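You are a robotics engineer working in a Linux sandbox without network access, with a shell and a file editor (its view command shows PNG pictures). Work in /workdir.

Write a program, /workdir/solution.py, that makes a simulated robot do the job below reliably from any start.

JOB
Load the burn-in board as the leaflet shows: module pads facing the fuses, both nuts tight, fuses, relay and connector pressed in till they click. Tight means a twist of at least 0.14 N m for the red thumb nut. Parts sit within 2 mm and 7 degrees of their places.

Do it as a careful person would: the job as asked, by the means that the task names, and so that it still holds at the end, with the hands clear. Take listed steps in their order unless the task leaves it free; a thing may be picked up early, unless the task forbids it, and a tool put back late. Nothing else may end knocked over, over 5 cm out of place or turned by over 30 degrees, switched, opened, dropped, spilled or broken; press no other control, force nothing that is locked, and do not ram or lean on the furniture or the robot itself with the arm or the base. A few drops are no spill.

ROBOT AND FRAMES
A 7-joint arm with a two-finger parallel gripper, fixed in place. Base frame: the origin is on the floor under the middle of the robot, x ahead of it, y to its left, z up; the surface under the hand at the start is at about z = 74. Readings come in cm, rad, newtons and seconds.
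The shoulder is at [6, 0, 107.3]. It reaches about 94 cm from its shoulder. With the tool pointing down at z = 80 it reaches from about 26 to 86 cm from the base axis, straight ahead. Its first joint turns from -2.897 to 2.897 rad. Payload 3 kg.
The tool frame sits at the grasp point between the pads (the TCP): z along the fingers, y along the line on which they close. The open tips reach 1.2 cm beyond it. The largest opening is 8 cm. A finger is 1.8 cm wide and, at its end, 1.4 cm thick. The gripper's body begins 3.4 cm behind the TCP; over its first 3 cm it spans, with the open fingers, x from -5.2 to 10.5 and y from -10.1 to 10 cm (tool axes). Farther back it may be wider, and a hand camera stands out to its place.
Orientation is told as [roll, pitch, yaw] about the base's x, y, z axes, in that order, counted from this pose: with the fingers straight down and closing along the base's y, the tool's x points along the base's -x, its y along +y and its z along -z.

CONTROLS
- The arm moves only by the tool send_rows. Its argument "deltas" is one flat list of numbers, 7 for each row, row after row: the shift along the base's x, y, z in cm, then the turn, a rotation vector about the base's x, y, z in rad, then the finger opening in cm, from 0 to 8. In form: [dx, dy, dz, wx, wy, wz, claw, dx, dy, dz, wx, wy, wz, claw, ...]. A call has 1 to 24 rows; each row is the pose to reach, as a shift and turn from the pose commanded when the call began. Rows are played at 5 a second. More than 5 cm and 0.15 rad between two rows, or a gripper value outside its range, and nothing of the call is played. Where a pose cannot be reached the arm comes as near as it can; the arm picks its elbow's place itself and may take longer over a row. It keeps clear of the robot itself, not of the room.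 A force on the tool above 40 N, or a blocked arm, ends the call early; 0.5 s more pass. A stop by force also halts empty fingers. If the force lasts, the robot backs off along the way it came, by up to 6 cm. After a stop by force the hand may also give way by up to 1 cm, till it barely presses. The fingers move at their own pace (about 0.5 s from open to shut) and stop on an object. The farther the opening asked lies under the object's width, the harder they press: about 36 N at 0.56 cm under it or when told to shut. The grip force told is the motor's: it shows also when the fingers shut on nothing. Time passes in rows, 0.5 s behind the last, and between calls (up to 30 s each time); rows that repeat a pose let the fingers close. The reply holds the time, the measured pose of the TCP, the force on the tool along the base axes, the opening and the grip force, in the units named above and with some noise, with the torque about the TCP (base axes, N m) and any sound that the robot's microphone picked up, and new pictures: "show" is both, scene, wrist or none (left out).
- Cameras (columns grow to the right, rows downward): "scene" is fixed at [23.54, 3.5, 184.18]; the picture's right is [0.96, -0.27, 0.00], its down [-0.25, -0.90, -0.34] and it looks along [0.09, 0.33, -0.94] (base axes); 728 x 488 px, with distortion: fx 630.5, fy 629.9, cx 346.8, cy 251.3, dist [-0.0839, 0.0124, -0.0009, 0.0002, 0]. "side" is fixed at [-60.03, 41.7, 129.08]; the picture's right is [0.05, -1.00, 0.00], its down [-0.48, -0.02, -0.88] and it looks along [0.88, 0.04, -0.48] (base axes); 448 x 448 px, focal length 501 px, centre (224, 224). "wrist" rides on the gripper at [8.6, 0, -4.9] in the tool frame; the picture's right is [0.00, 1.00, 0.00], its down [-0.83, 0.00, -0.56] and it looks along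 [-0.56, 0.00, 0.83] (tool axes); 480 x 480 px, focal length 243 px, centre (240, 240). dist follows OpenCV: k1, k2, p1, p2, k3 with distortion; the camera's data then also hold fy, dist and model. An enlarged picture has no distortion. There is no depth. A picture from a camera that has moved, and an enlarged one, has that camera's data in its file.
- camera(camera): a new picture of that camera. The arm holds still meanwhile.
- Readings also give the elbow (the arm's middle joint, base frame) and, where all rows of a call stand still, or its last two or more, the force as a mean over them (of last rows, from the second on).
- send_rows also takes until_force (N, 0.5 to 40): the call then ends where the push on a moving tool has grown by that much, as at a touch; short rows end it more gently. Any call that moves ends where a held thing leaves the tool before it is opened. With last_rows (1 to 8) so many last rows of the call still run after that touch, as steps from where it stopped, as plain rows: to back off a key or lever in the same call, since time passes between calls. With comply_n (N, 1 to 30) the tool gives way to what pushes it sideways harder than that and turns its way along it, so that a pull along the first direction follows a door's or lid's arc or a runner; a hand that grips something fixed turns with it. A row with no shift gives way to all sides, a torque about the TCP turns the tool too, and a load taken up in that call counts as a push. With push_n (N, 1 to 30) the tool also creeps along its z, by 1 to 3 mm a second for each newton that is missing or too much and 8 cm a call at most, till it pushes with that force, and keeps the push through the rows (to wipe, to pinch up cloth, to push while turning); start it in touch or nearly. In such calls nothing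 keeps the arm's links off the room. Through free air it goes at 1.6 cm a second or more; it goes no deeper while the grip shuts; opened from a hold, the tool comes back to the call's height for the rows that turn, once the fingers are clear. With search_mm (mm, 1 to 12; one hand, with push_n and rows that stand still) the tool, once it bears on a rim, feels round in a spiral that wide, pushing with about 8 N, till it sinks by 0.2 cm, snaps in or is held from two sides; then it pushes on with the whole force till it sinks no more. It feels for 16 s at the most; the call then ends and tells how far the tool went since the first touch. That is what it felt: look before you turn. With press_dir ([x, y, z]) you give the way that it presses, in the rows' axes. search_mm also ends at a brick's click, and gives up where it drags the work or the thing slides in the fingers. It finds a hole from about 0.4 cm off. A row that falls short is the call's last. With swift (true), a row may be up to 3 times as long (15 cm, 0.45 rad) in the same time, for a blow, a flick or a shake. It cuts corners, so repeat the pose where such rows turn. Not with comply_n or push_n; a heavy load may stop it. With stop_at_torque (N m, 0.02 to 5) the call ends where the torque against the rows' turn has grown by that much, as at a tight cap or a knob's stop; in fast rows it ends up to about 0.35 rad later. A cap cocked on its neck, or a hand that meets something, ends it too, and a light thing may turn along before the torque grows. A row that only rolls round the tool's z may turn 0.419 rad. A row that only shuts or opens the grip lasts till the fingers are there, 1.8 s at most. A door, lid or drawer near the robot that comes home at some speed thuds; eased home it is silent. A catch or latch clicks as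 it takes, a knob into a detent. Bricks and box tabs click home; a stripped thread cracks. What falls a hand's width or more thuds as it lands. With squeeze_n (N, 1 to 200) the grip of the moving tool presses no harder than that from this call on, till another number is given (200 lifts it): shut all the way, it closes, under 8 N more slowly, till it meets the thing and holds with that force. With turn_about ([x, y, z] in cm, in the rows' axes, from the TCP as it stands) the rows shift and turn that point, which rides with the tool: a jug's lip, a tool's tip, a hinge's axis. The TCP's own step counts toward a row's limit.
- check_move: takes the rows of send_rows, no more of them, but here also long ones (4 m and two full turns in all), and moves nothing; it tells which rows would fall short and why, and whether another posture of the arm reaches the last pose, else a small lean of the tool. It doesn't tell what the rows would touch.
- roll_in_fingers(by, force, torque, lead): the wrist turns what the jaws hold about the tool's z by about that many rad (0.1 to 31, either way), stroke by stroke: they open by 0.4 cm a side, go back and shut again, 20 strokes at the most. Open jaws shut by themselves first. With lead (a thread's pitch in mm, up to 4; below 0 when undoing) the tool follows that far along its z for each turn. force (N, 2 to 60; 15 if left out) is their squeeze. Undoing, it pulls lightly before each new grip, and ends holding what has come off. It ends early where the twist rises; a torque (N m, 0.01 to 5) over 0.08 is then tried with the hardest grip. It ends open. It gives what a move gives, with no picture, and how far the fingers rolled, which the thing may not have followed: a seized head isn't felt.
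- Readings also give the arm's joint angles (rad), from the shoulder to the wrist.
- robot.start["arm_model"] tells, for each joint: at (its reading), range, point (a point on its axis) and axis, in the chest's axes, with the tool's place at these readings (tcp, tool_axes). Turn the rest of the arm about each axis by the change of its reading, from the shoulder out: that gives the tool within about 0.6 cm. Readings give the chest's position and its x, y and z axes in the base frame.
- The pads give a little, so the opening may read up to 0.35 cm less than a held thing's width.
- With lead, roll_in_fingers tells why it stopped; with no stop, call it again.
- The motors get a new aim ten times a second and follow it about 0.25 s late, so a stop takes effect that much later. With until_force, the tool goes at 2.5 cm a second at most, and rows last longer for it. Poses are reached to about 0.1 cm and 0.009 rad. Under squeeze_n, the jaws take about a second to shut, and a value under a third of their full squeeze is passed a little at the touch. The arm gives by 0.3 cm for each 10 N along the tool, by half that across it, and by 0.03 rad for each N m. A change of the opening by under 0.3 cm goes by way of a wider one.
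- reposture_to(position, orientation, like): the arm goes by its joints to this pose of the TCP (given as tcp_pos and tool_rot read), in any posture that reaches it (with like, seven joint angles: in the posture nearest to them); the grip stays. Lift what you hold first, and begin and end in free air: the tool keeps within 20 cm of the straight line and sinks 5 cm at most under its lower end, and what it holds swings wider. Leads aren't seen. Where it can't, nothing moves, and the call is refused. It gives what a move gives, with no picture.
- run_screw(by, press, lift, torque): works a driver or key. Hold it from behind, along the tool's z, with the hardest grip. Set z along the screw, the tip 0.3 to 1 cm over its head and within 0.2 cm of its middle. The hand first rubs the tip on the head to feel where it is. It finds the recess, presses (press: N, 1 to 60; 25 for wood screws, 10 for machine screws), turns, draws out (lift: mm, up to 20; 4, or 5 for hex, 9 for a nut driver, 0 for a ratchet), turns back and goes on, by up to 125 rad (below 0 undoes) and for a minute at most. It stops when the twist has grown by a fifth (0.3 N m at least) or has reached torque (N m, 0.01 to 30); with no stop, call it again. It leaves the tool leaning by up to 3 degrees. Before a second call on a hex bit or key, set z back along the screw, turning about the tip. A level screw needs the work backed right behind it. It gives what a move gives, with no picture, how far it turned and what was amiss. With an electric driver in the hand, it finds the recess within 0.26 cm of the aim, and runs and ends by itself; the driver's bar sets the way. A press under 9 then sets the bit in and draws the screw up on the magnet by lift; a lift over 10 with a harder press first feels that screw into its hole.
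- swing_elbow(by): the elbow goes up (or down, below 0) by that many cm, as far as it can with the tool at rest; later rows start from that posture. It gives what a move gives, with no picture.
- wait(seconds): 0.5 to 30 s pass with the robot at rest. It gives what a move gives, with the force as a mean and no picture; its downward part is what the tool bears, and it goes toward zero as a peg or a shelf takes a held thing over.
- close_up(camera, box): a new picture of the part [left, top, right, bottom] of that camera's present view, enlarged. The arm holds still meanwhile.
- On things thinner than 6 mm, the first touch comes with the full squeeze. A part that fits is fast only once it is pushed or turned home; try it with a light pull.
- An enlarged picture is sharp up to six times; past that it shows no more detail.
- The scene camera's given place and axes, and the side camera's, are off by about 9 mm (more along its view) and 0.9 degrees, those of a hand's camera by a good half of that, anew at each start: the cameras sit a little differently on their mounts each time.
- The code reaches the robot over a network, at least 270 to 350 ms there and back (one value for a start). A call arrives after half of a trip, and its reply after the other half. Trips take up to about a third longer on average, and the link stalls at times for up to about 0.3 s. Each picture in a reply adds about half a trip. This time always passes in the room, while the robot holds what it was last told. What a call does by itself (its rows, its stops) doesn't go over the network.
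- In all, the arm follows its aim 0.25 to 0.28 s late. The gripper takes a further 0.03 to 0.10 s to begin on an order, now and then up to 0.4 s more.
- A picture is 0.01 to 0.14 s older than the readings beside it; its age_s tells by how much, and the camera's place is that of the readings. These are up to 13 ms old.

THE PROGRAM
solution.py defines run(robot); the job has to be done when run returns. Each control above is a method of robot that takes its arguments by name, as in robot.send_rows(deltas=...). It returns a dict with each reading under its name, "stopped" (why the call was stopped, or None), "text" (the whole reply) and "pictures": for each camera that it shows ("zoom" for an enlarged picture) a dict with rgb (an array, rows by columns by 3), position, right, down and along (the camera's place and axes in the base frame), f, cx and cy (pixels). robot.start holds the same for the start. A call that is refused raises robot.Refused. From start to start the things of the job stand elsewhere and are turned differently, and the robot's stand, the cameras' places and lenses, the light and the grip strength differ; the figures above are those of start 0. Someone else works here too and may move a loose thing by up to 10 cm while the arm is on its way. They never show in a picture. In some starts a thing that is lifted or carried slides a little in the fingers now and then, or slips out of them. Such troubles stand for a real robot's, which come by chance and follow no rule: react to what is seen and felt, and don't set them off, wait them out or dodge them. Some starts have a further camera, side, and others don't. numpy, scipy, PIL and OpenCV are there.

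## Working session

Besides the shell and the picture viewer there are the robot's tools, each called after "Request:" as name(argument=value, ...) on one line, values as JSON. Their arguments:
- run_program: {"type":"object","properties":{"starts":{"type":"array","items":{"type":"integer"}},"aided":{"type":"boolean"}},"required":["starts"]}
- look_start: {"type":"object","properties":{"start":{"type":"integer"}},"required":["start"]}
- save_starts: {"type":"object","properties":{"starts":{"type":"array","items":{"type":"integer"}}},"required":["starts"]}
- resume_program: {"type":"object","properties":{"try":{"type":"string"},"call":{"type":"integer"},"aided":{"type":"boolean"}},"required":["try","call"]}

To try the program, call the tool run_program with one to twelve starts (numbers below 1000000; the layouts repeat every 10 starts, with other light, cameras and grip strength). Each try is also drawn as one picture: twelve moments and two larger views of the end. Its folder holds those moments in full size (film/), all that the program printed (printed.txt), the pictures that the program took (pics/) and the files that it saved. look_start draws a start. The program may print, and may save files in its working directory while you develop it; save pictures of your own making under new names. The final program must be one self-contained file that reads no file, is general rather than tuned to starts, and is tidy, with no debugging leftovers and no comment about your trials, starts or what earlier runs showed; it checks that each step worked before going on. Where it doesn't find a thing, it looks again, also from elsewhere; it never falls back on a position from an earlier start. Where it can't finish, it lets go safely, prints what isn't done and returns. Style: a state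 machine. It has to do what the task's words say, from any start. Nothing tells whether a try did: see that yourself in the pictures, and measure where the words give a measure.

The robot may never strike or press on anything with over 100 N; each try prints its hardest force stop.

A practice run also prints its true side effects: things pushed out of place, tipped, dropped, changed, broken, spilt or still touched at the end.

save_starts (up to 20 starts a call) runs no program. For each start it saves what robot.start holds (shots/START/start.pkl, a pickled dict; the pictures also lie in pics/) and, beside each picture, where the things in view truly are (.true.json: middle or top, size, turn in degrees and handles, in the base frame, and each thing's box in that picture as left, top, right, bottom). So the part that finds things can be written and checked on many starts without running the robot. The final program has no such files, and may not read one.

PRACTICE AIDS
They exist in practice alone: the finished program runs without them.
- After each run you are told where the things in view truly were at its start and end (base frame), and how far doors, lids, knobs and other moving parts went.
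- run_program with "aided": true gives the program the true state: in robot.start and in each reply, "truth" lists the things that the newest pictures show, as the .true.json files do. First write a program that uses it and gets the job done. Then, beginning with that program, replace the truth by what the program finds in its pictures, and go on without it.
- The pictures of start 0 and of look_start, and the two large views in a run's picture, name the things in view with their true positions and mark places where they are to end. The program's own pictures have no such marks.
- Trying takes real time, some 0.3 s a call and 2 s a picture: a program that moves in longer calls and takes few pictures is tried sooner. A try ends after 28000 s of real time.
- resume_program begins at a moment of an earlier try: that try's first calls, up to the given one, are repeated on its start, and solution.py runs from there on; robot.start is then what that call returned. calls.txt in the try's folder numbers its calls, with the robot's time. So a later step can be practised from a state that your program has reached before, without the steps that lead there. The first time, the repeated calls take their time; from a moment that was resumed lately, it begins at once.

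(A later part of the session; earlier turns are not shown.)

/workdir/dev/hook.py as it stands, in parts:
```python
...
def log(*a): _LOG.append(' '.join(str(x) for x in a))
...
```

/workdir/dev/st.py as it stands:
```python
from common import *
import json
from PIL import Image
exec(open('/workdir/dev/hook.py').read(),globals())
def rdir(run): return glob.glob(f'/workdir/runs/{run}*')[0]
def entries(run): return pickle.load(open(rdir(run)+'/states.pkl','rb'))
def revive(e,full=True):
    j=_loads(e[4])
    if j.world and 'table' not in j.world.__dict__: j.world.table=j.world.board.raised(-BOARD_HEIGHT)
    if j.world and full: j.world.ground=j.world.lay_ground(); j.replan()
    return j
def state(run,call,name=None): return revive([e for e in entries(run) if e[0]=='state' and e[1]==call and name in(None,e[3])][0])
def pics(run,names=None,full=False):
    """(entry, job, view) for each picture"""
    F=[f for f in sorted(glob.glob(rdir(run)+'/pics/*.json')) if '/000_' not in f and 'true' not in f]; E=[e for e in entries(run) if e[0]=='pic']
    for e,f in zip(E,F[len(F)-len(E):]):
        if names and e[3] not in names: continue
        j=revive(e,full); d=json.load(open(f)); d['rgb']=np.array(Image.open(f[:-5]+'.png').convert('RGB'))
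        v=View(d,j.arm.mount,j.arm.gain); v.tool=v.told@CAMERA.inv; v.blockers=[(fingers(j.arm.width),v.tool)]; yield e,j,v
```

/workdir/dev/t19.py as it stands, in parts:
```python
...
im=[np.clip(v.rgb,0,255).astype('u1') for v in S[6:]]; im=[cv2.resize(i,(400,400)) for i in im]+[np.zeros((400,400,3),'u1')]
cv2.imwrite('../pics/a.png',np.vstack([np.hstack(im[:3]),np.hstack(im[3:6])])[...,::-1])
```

Request:
run_program(starts=[26])

```text
start 26: the program ran to its end; ended at 1598 s after 811 calls; force stops 0; side effects: none; picture: runs/020_start26/film.png
truly, at the start (base frame, cm): camera module middle [60.7, 49.3, 75.8], turned -90.0 degrees; lens hood middle [63.0, 54.8, 74.9], turned 51.0 degrees; camera module middle [51.1, 47.4, 75.8], turned 155.0 degrees; lens hood middle [69.4, 54.8, 74.9], turned 60.0 degrees; camera module middle [39.3, 28.2, 75.3], turned -75.0 degrees; lens hood middle [41.9, 47.3, 75.4], turned -93.0 degrees; camera module middle [68.8, 47.5, 75.3], turned 59.0 degrees; lens hood middle [60.3, 43.2, 75.4], turned 5.0 degrees; camera module middle [52.5, 58.3, 75.3], turned 119.0 degrees; lens hood middle [36.2, 20.2, 74.9], turned -51.0 degrees; camera module middle [65.0, 16.2, 75.3], turned 103.0 degrees; lens hood middle [39.4, 23.9, 74.9], turned -5.0 degrees; hold-down plate middle [50.9, -31.6, 76.2], turned -2.0 degrees; red thumb nut middle [40.5, 5.8, 74.7], turned 70.0 degrees; red thumb nut middle [41.6, -17.3, 75.2], turned 87.0 degrees; purple blade fuse middle [53.8, -19.3, 74.8], turned -128.0 degrees
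truly, at the end (base frame, cm): camera module middle [52.9, 24.4, 77.0], turned -91.0 degrees; lens hood middle [52.9, 17.8, 78.3], turned -10.0 degrees; camera module middle [57.9, 11.9, 77.0], turned -91.0 degrees; lens hood middle [52.8, 11.7, 78.3], turned 29.0 degrees; camera module middle [58.1, 24.3, 77.0], turned -91.0 degrees; lens hood middle [58.1, 23.9, 78.3], turned 114.0 degrees; camera module middle [52.7, 12.1, 77.0], turned -91.0 degrees; lens hood middle [57.8, 11.6, 78.3], turned -27.0 degrees; camera module middle [58.0, 18.1, 77.0], turned -91.0 degrees; lens hood middle [58.0, 17.8, 78.3], turned -51.0 degrees; camera module middle [52.9, 18.2, 77.0], turned -91.0 degrees; lens hood middle [52.9, 24.1, 78.3], turned 25.0 degrees; hold-down plate middle [55.5, 17.8, 80.3], turned 89.0 degrees; red thumb nut middle [55.2, 6.9, 80.4], turned 158.0 degrees; red thumb nut middle [55.7, 28.5, 80.4], turned -46.0 degrees; purple blade fuse middle [47.2, 27.8, 76.6], turned -92.0 degrees
much as was asked; the commanded pose now lies on the row's line, as far along as the tool got
ut the tool's z of: [2.269, -4.887]
chest position: [-0.02, -0.03, 107.3]
chest axes: [[1.0, 0.0, 0.0002], [0.0, 1.0, 0.0001], [-0.0002, -0.0001, 1.0]]
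stopped in row 8: the force on the tool changed by as much as was asked; the commanded pose now lies on the row's line, as far along as the tool got
red fuse: stopped in row 4: the force on the tool changed by as much as was asked; the commanded pose now lies on the row's line, as far along as the tool got
allow a turn about the tool's z of: [2.443, -4.712]
chest position: [0.0, -0.01, 107.3]
chest axes: [[1.0, 0.0, 0.0], [0.0, 1.0, 0.0], [0.0, 0.0, 1.0]]
stopped in row 7: the force on the tool changed by as much as was asked; the commanded pose now lies on the row's line, as far along as the tool got
urn about the tool's z of: [2.443, -4.712]
chest position: [-0.01, -0.01, 107.3]
chest axes: [[1.0, 0.0, 0.0001], [0.0, 1.0, 0.0], [-0.0001, 0.0, 1.0]]
stopped in row 8: the force on the tool changed by as much as was asked; the commanded pose now lies on the row's line, as far along as the tool got
 about the tool's z of: [0.873, -4.712]
chest position: [0.0, -0.01, 107.3]
chest axes: [[1.0, 0.0, 0.0], [0.0, 1.0, 0.0], [0.0, 0.0, 1.0]]
heard: snap
stopped in row 7: the force on the tool changed by as much as was asked; the commanded pose now lies on the row's line, as far along as the tool got
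allow a turn about the tool's z of: [0.873, -4.712]
chest position: [0.0, -0.01, 107.3]
chest axes: [[1.0, 0.0, 0.0], [0.0, 1.0, 0.0], [0.0, 0.0, 1.0]]
stopped in row 8: the force on the tool changed by as much as was asked; the commanded pose now lies on the row's line, as far along as the tool got
urn about the tool's z of: [2.618, -4.538]
chest position: [-0.01, -0.01, 107.3]
chest axes: [[1.0, 0.0, 0.0001], [0.0, 1.0, 0.0], [-0.0001, 0.0, 1.0]]
stopped in row 5: the force on the tool changed by as much as was asked; the commanded pose now lies on the row's line, as far along as the tool got
urn about the tool's z of: [2.618, -4.538]
chest position: [-0.01, -0.01, 107.3]
chest axes: [[1.0, 0.0, 0.0001], [0.0, 1.0, 0.0], [-0.0001, 0.0, 1.0]]
stopped in row 7: the force on the tool changed by as much as was asked; the commanded pose now lies on the row's line, as far along as the tool got
connector: the part does not sit in its place
connector: the part is not where it was seen
real 2473 sim 1597.8 calls 811 pics 213 done 24
```

```bash
cd /workdir; cat > dev/l.sh <<'E'
#!/bin/bash
# l.sh RUN FROM TO [width]
sed -n "/$2/,/$3/p" /workdir/runs/$1*/log.txt | grep -E "^(==|   [0-9]|   part|   move|   SET|   REF|   > [a-z]+ [-0-9])" | grep -v -E " pic [0-9]+$|^== choose" | sed 's/{.until_force.: \([0-9.]*\)}/u\1/; s/, /,/g; s/\[0.0,0.0,0.0\]//; s/\[0.0,0.0,/[z/; s/stopped in row [0-9]*: //; s/ -> / /; s/  */ /g; s/{.stop_at_torque.: 0.12}/SAT/; s/^ [0-9]* t/ t/' | cut -c1-${4:-130}
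E
chmod +x dev/l.sh; L=runs/020*/log.txt; grep -E "^==|SETBACK" $L | sed -n '/inspect .* plate/,$p' | grep -v -E "choose|carry|verify|== pick" | sed 's/== //' | tr '\n' ';' | cut -c1-3000; echo; grep SETBACK $L | cut -c1-100; grep -E "> gap|roll_in" $L | cut -c1-230
```

```text
inspect @285 plate w745;insert @299 plate w777;inspect @306 nut 1 w792;insert @319 nut 1 w826;start_nut @324 nut 1 w870;reach_nut @327 running nut 1 down w878;run_down @327 running nut 1 down w878;tighten @347 running nut 1 down w1080;inspect @348 nut 2 w1081;insert @361 nut 2 w1100;start_nut @363 nut 2 w1108;reach_nut @366 running nut 2 down w1113;run_down @366 running nut 2 down w1113;   SETBACK the nut does not run down;recover @390 running nut 2 down w1244;survey @392 running nut 2 down w1246;reach_nut @407 running nut 2 down w1271;run_down @414 running nut 2 down w1281;   SETBACK the nut does not run down;recover @418 running nut 2 down w1290;survey @420 running nut 2 down w1292;reach_nut @435 running nut 2 down w1318;run_down @440 running nut 2 down w1327;tighten @440 running nut 2 down w1327;reach_nut @443 tightening nut 1 w1348;run_down @448 tightening nut 1 w1354;tighten @448 tightening nut 1 w1354;reach_nut @451 tightening nut 2 w1393;run_down @456 tightening nut 2 w1398;   SETBACK the nut does not run down;recover @464 tightening nut 2 w1416;survey @466 tightening nut 2 w1418;reach_nut @481 tightening nut 2 w1442;run_down @486 tightening nut 2 w1451;tighten @486 tightening nut 2 w1451;   SETBACK the nut is not tight yet;recover @489 tightening nut 2 w1536;survey @491 tightening nut 2 w1538;reach_nut @506 tightening nut 2 w1565;run_down @511 tightening nut 2 w1574;tighten @511 tightening nut 2 w1574;inspect @514 purple fuse w1670;lay_down @525 purple fuse w1686;inspect @532 purple fuse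 w1698;swing_upright @545 purple fuse w1717;insert @564 purple fuse w1765;press @568 purple fuse w1787;inspect @574 orange fuse w1817;lay_down @587 orange fuse w1838;inspect @593 orange fuse w1853;   SETBACK the arm fell short;recover @595 orange fuse w1860;look_nearby @597 orange fuse w1863;inspect @600 orange fuse w1867;swing_upright @611 orange fuse w1881;insert @631 orange fuse w1930;press @637 orange fuse w1969;inspect @643 red fuse w1993;lay_down @653 red fuse w2010;inspect @660 red fuse w2023;swing_upright @671 red fuse w2042;insert @685 red fuse w2079;   SETBACK stopped in row 4: the force on the tool changed by as much as was asked; the commanded pose now lies on the row's line, as far along as the tool got;recover @686 red fuse w2087;put_back @687 red fuse w2092;look_nearby @692 red fuse w2106;inspect @696 red fuse w2112;swing_upright @708 red fuse w2127;insert @722 red fuse w2163;press @726 red fuse w2198;inspect @732 relay w2222;insert @747 relay w2255;press @753 relay w2309;inspect @759 connector w2335;insert @772 connector w2356;press @775 connector w2392;   SETBACK the part does not sit in its place;recover @781 connector w2413;look_nearby @783 connector w2416;survey @786 connector w2419;inspect @801 connector w2450;   SETBACK the part is not where it was seen;recover @805 connector w2464;look_nearby @807 connector w2467;finish @810  w2471;

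   SETBACK the nut does not run down
   SETBACK the nut does not run down
   SETBACK the nut does not run down
   SETBACK the nut is not tight yet
   SETBACK the arm fell short
   SETBACK stopped in row 4: the force on the tool changed by as much as was asked; the commanded po
   SETBACK the part does not sit in its place
   SETBACK the part is not where it was seen
   > gap 0.667 0.8402366863905325
   > gap 0.071 0.8245614035087719
   > gap 0.01 0.7862068965517242
   > gap 0.644 0.8452380952380952
   > gap 0.095 0.9090909090909091
   > gap 0.095 0.5502958579881657
   > gap 0.19 0.5058139534883721
   > gap 0.086 0.9754601226993865
   > gap 0.094 0.7869822485207101
   > gap -0.012 0.910958904109589
   442 t835 roll_in_fingers {'by': 12, 'lead': 1.0, 'torque': 0.06} -> [10.74, 2.82, 5.64] F [-0.0, -0.1, -0.0] w 3.31 Tz 0.0 q7 -1.408 the twist at the wrist rose to the torque asked for {'fingers rolled': 0.0, 'strokes': 2}
   > gap 0.039 0.9526627218934911
   450 t864 roll_in_fingers {'by': 12, 'lead': 1.0, 'torque': 0.2} -> [-10.75, 2.87, 5.52] F [-0.1, -0.1, -0.3] w 3.38 Tz -0.01 q7 -0.48 the twist at the wrist rose to the torque asked for {'fingers rolled': 1.728, 'strokes': 3}
   > gap 0.138 0.7514792899408284
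   > gap 0.093 0.6352941176470588
   > gap 0.143 0.5235294117647059
   > gap 0.004 0.9172413793103448
   488 t971 roll_in_fingers {'by': 12, 'lead': 1.0, 'torque': 0.2} -> [10.83, 2.7, 5.75] F [-0.2, -0.1, -0.1] w 3.35 Tz 0.0 q7 0.908  {'fingers rolled': 12.008, 'strokes': 5}
   > gap -0.001 0.9246575342465754
   513 t1066 roll_in_fingers {'by': 12, 'lead': 1.0, 'torque': 0.2} -> [10.95, 2.76, 5.83] F [-0.2, -0.0, -0.2] w 3.37 Tz 0.04 q7 -0.241 the twist at the wrist rose to the torque asked for {'fingers rolled': 10.594, 'strokes': 7}
```

View /workdir/runs/020_start26/film.png

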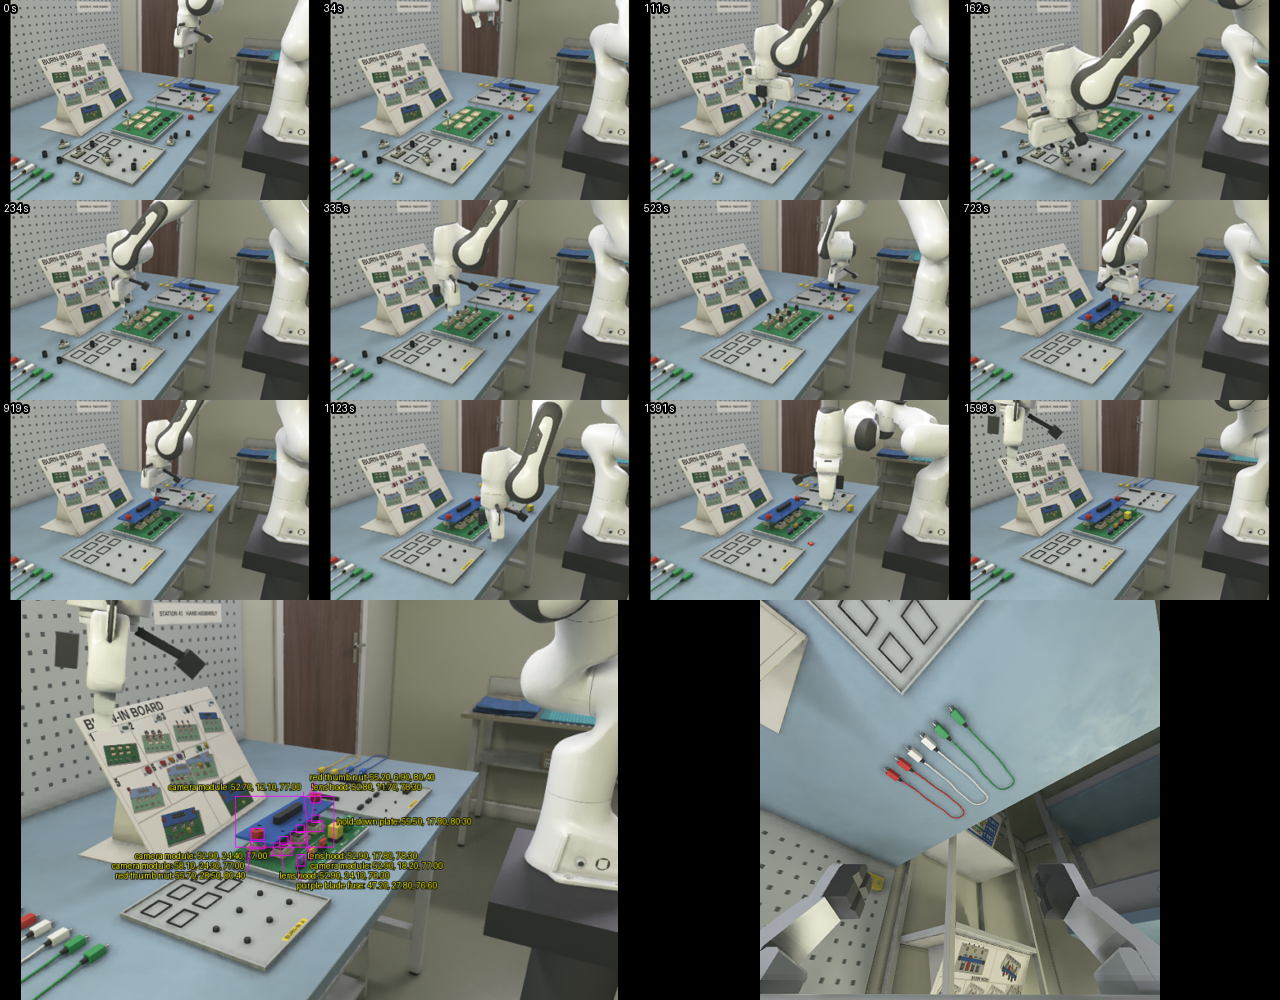

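```bash
cd /workdir
dev/l.sh 020 "== run_down @366" "== recover @390" 110 | tail -12; dev/l.sh 020 "== reach_nut @407" "== recover @418" 110;  dev/l.sh 020 "== run_down @456" "== recover @464" 110; dev/l.sh 020 "== swing_upright @545" "== inspect @574" 150
```

```text
 t725 r6 yaw 1.9 [10.79,2.83,5.84] F [0.8,-1.0,0.2] w 3.02 Tz 0.0 q7 -0.155 
 > gap 0.095 0.9090909090909091
 t728 r9 yaw 3.2 [10.73,3.05,5.89] F [-0.4,0.1,-0.1] w 3.02 Tz 0.02 q7 -3.007 
 t731 r12 [0.04,-0.18,-0.1] yaw -4.1 SAT [10.79,2.89,5.74] F [1.0,0.9,0.4] w 2.07 Tz 0.04 q7 -1.175 the torque
 t733 r4 yaw -1.2 [10.84,2.86,5.75] F [0.1,-0.6,0.6] w 3.0 Tz 0.01 q7 -0.152 
 > gap 0.095 0.5502958579881657
 t737 r9 yaw 3.2 [10.86,3.06,5.86] F [-0.4,-0.8,-0.3] w 3.0 Tz -0.01 q7 -2.997 
 t738 r12 [-0.05,-0.18,-0.07] yaw -4.1 SAT [10.84,2.81,5.78] F [-0.9,-0.9,1.8] w 2.06 Tz 0.14 q7 -2.913 the to
 t741 r9 yaw -3.2 [10.79,2.8,5.83] F [-1.3,-1.0,-0.8] w 2.98 Tz 0.01 q7 -0.113 
 > gap 0.19 0.5058139534883721
 SETBACK the nut does not run down
== recover @390 running nut 2 down w1244
== reach_nut @407 running nut 2 down w1271
 t771 r9 [-23.61,3.14,-20.7] yaw -0.4 [10.93,2.99,8.6] F [-0.3,0.1,-0.6] w 3.0 Tz 0.0 q7 -0.04 
 > gap 0.086 0.9754601226993865
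 t773 r2 [-0.1,-0.3,-1.16] [10.89,2.93,7.37] F [0.7,0.0,0.3] w 3.0 Tz 0.01 q7 -0.054 
 t774 r1 [-0.07,-0.09,-0.04] [10.7,2.82,7.26] F [1.0,-0.4,-1.4] w 3.0 Tz 0.0 q7 -0.052 
 t775 r1 [0.06,-0.01,0.03] [10.86,2.79,7.39] F [-0.6,-0.4,0.5] w 3.0 Tz 0.0 q7 -0.054 
 t776 r3 [z-1.28] u4 [10.87,2.66,5.96] F [1.5,-0.1,0.2] w 3.0 Tz 0.0 q7 -0.096 
 t778 r2 [z-0.2] u3 [10.8,2.68,5.72] F [-1.1,-0.1,0.4] w 3.0 Tz -0.01 q7 -0.098 
== run_down @414 running nut 2 down w1281
 t781 r10 yaw 3.3 [10.71,2.53,5.83] F [-0.6,-0.7,0.3] w 3.0 Tz -0.04 q7 -2.986 
 t782 r11 [0.05,0.19,-0.05] yaw -3.5 SAT [10.78,2.79,5.79] F [0.3,-0.1,0.8] w 2.11 Tz 0.1 q7 -2.766 the torque
 t785 r9 yaw -3.1 [10.87,2.76,5.79] F [0.0,-1.0,0.6] w 2.98 Tz 0.02 q7 -0.058 
 > gap 0.094 0.7869822485207101
 SETBACK the nut does not run down
== recover @418 running nut 2 down w1290
== run_down @456 tightening nut 2 w1398
 t876 r10 yaw 3.4 [10.71,2.89,5.75] F [-0.1,-0.5,0.1] w 2.99 Tz -0.03 q7 -2.997 
 t878 r11 [0.05,-0.06,0.04] yaw -3.4 SAT [10.82,2.79,5.8] F [0.4,0.8,0.2] w 2.13 Tz 0.05 q7 -2.983 the torque 
 t881 r10 yaw -3.4 [10.77,2.84,5.79] F [-0.7,-0.4,0.9] w 2.99 Tz 0.05 q7 0.037 
 > gap 0.093 0.6352941176470588
 t884 r10 yaw 3.4 [10.88,2.85,5.73] F [-0.3,-0.0,-0.3] w 2.99 Tz 0.01 q7 -3.002 
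 t886 r12 [-0.07,-0.04,0.02] yaw -4.0 SAT [10.78,2.93,5.81] F [1.0,0.1,0.0] w 2.14 Tz 0.09 q7 -2.957 the torqu
 t889 r10 yaw -3.4 [10.76,2.85,5.76] F [0.4,-0.2,-0.6] w 3.01 Tz 0.0 q7 0.031 
 > gap 0.143 0.5235294117647059
 SETBACK the nut does not run down
== recover @464 tightening nut 2 w1416
== swing_upright @545 purple fuse w1717
 t1125 r6 [7.0,10.51,5.46] yaw -0.6 [-3.2,-3.54,7.27] F [-1.1,0.6,0.1] w 1.78 
 t1128 r1 [0.15,-0.09,-1.58] {'squeeze_n': 3} [-3.08,-3.79,5.77] F [0.4,-0.5,0.6] w 1.88 
 t1130 r5 [-0.03,0.12,-1.38] u8 [-3.08,-3.87,4.22] F [0.1,0.6,-0.3] w 1.88 
 t1132 r4 [0.0,1.15,0.0] u8 [-3.12,-2.69,4.23] F [0.6,-1.0,-0.8] w 1.88 
 t1134 r3 [-0.0,0.05,0.7] u8 [-3.0,-2.67,4.9] F [-0.4,-0.7,-1.4] w 1.89 
 t1136 r3 [0.0,0.25,0.8] u8 [-3.06,-2.4,5.58] F [0.6,0.2,-0.4] w 1.9 
 t1138 r3 [-0.0,0.65,0.45] u8 [-3.08,-1.73,6.27] F [0.2,-0.6,-0.3] w 1.89 
 t1140 r4 [-0.0,-0.9,0.05] u8 [-3.07,-2.63,6.17] F [-0.7,0.2,0.6] w 1.89 
 t1142 r2 {'squeeze_n': 200} [-3.06,-2.62,6.17] F [-0.1,-0.0,-0.1] w 1.78 
 part [-3.32,-2.71,6.31] tilt 88.1 share 1.0 [ 0.03 0.02 -0.03] [-0. 0.031 0. ] board 0.92 [ 0.15 -0.34]
== carry @561 purple fuse w1754
 t1144 r3 [-6.65,-3.5,-0.06] [-9.67,-6.35,5.96] F [0.2,1.6,0.3] w 1.78 
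 t1145 r2 [z-1.5] [-9.68,-6.26,4.57] F [-0.2,0.1,-0.1] w 1.78 
 part [-9.64,-5.5,2.27] tilt 8.8 share 0.72 [-0.43 -0.06 0.86] [ 0. 0.151 -0. ] board 0.84 [ 0.18 -0.29]
== insert @564 purple fuse w1765
 t1148 r2 [-0.15,-0.42,-0.32] u5 err [-0.04,0.08,0.97] F [-0.9,-0.0,-0.6] w 1.78 
 t1149 r1 [0.03,-0.05,-0.02] err [-0.05,0.07,0.99] F [-0.6,-0.8,-0.4] w 1.78 
 t1150 r1 [0.04,-0.05,-0.04] err [-0.01,-0.0,0.99] F [0.1,0.3,-0.7] w 1.78 
 t1152 r6 [z-1.19] u5 err [-0.01,0.07,-0.04] F [0.2,-0.5,3.7] w 1.78 
== press @568 purple fuse w1787
 t1154 r8 [z-1.6] u22 err [-0.03,-0.15,-0.61] F [1.1,-3.1,3.5] w 1.78 TOUCH 
 t1157 r8 [z-1.6] u32 err [-0.02,-0.06,-1.34] F [5.5,-8.0,28.4] w 1.83 {'heard': 'snap'}
 t1158 r6 [z0.5] u2 err [0.0,-0.08,-1.29] F [-2.1,-2.1,2.3] w 1.83 TOUCH 
 t1160 r1 [-9.77,-6.73,1.98] F [-0.4,-0.6,0.6] w 2.63 
 t1162 r5 [z5.5] [-9.85,-6.85,7.57] F [-0.1,-0.4,-0.1] w 2.63 
== verify @573 purple fuse w1815
 part [-9.86,-5.62,1.17] tilt 0.0 share 1.0 [-0.06 -0.02 0. ] board 0.78 [ 0.19 -0.3 ]
== inspect @574 orange fuse w1817
```

```bash
cd /workdir/dev; cat > t22.py <<'E'
from st import *
I=[]
for e,j,v in pics('020',['run_down','reach_nut'],False):
    if e[1] in (383,384,390,411,412,418,437,438,439,454,453,455,464,484,483,485): I.append(cv2.putText(cv2.resize(np.clip(v.rgb,0,255).astype('u1'),(300,300)),str(e[1]),(5,20),0,.6,(255,255,0),2))
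I=I[:6]; I+=[I[0]*0]*(6-len(I))
K=[cv2.resize(np.clip(v.rgb,0,255).astype('u1'),(300,300)) for e,j,v in pics('020',['swing_upright','carry','verify'],False) if 545<e[1]<=574]
K=K[1:7]+K[7:]; K+=[K[0]*0]*(12-len(K))
cv2.imwrite('../pics/a.png',np.vstack([np.hstack(I),np.hstack(K[:6]),np.hstack(K[6:12])])[...,::-1])
E
python3 t22.py
```

```text
(no output)
```

View /workdir/pics/a.png

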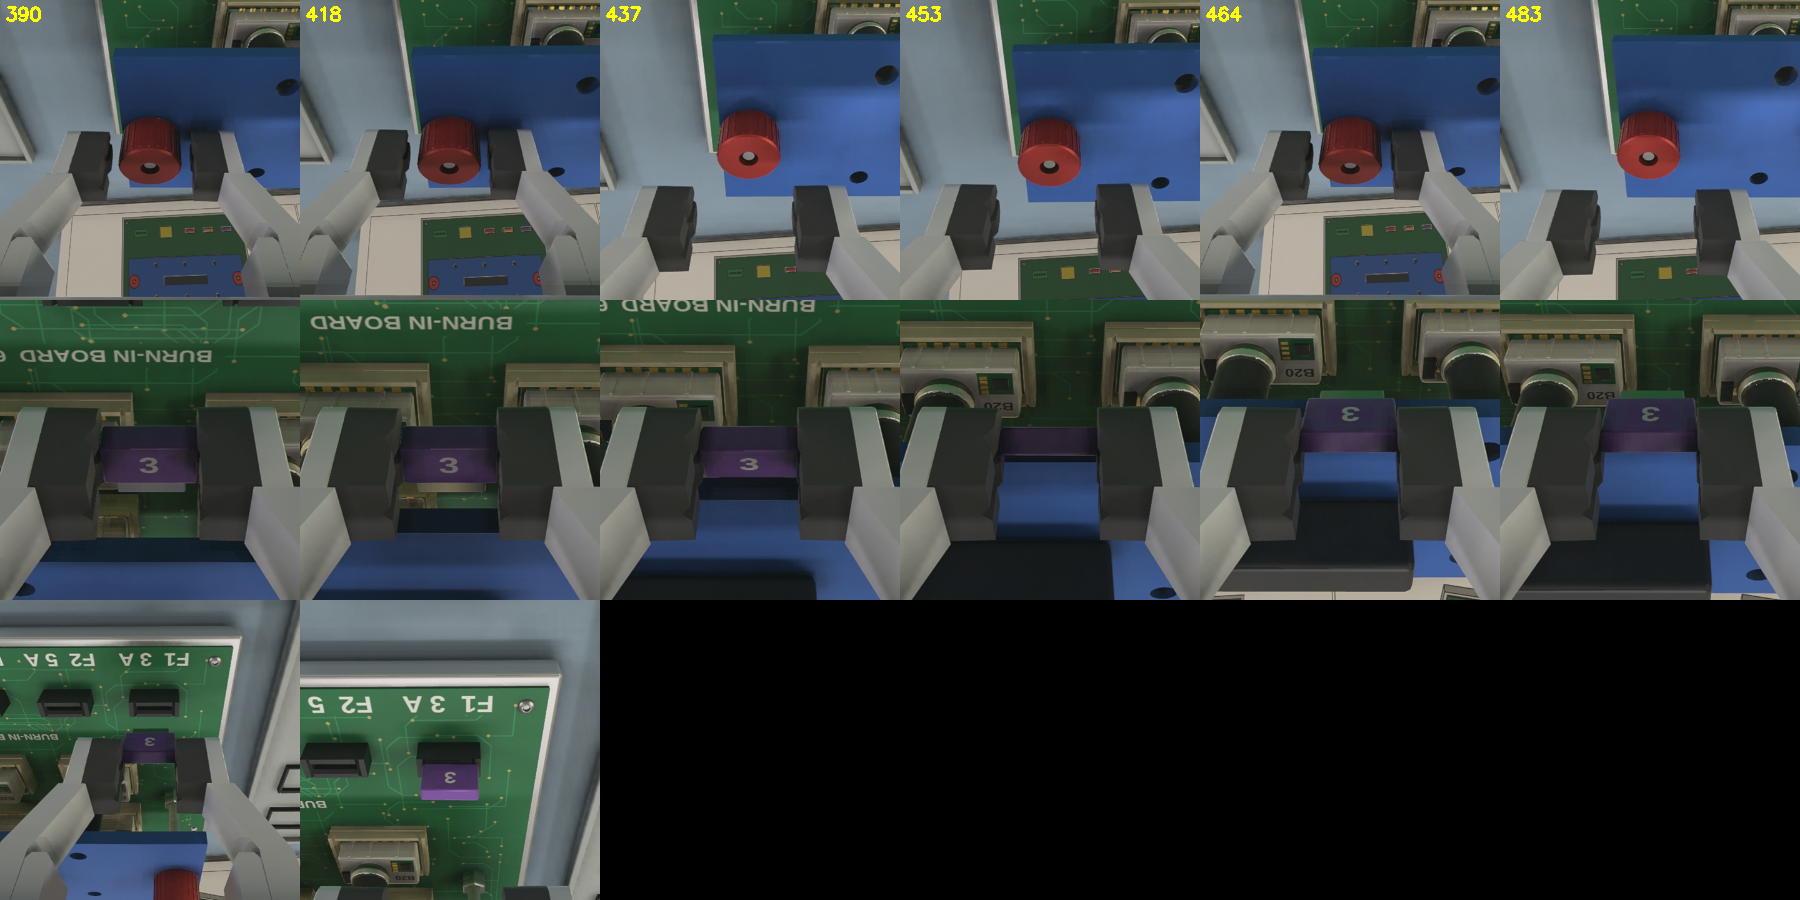

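```bash
cd /workdir; ls; wc -l src/*
```

```text
dev
pics
runs
shots
solution.py
src
start0
  203 src/10_geometry.py
  209 src/20_models.py
  310 src/30_vision.py
  247 src/35_world.py
  198 src/40_arm.py
  194 src/45_plan.py
  502 src/50_job.py
 1863 total
```

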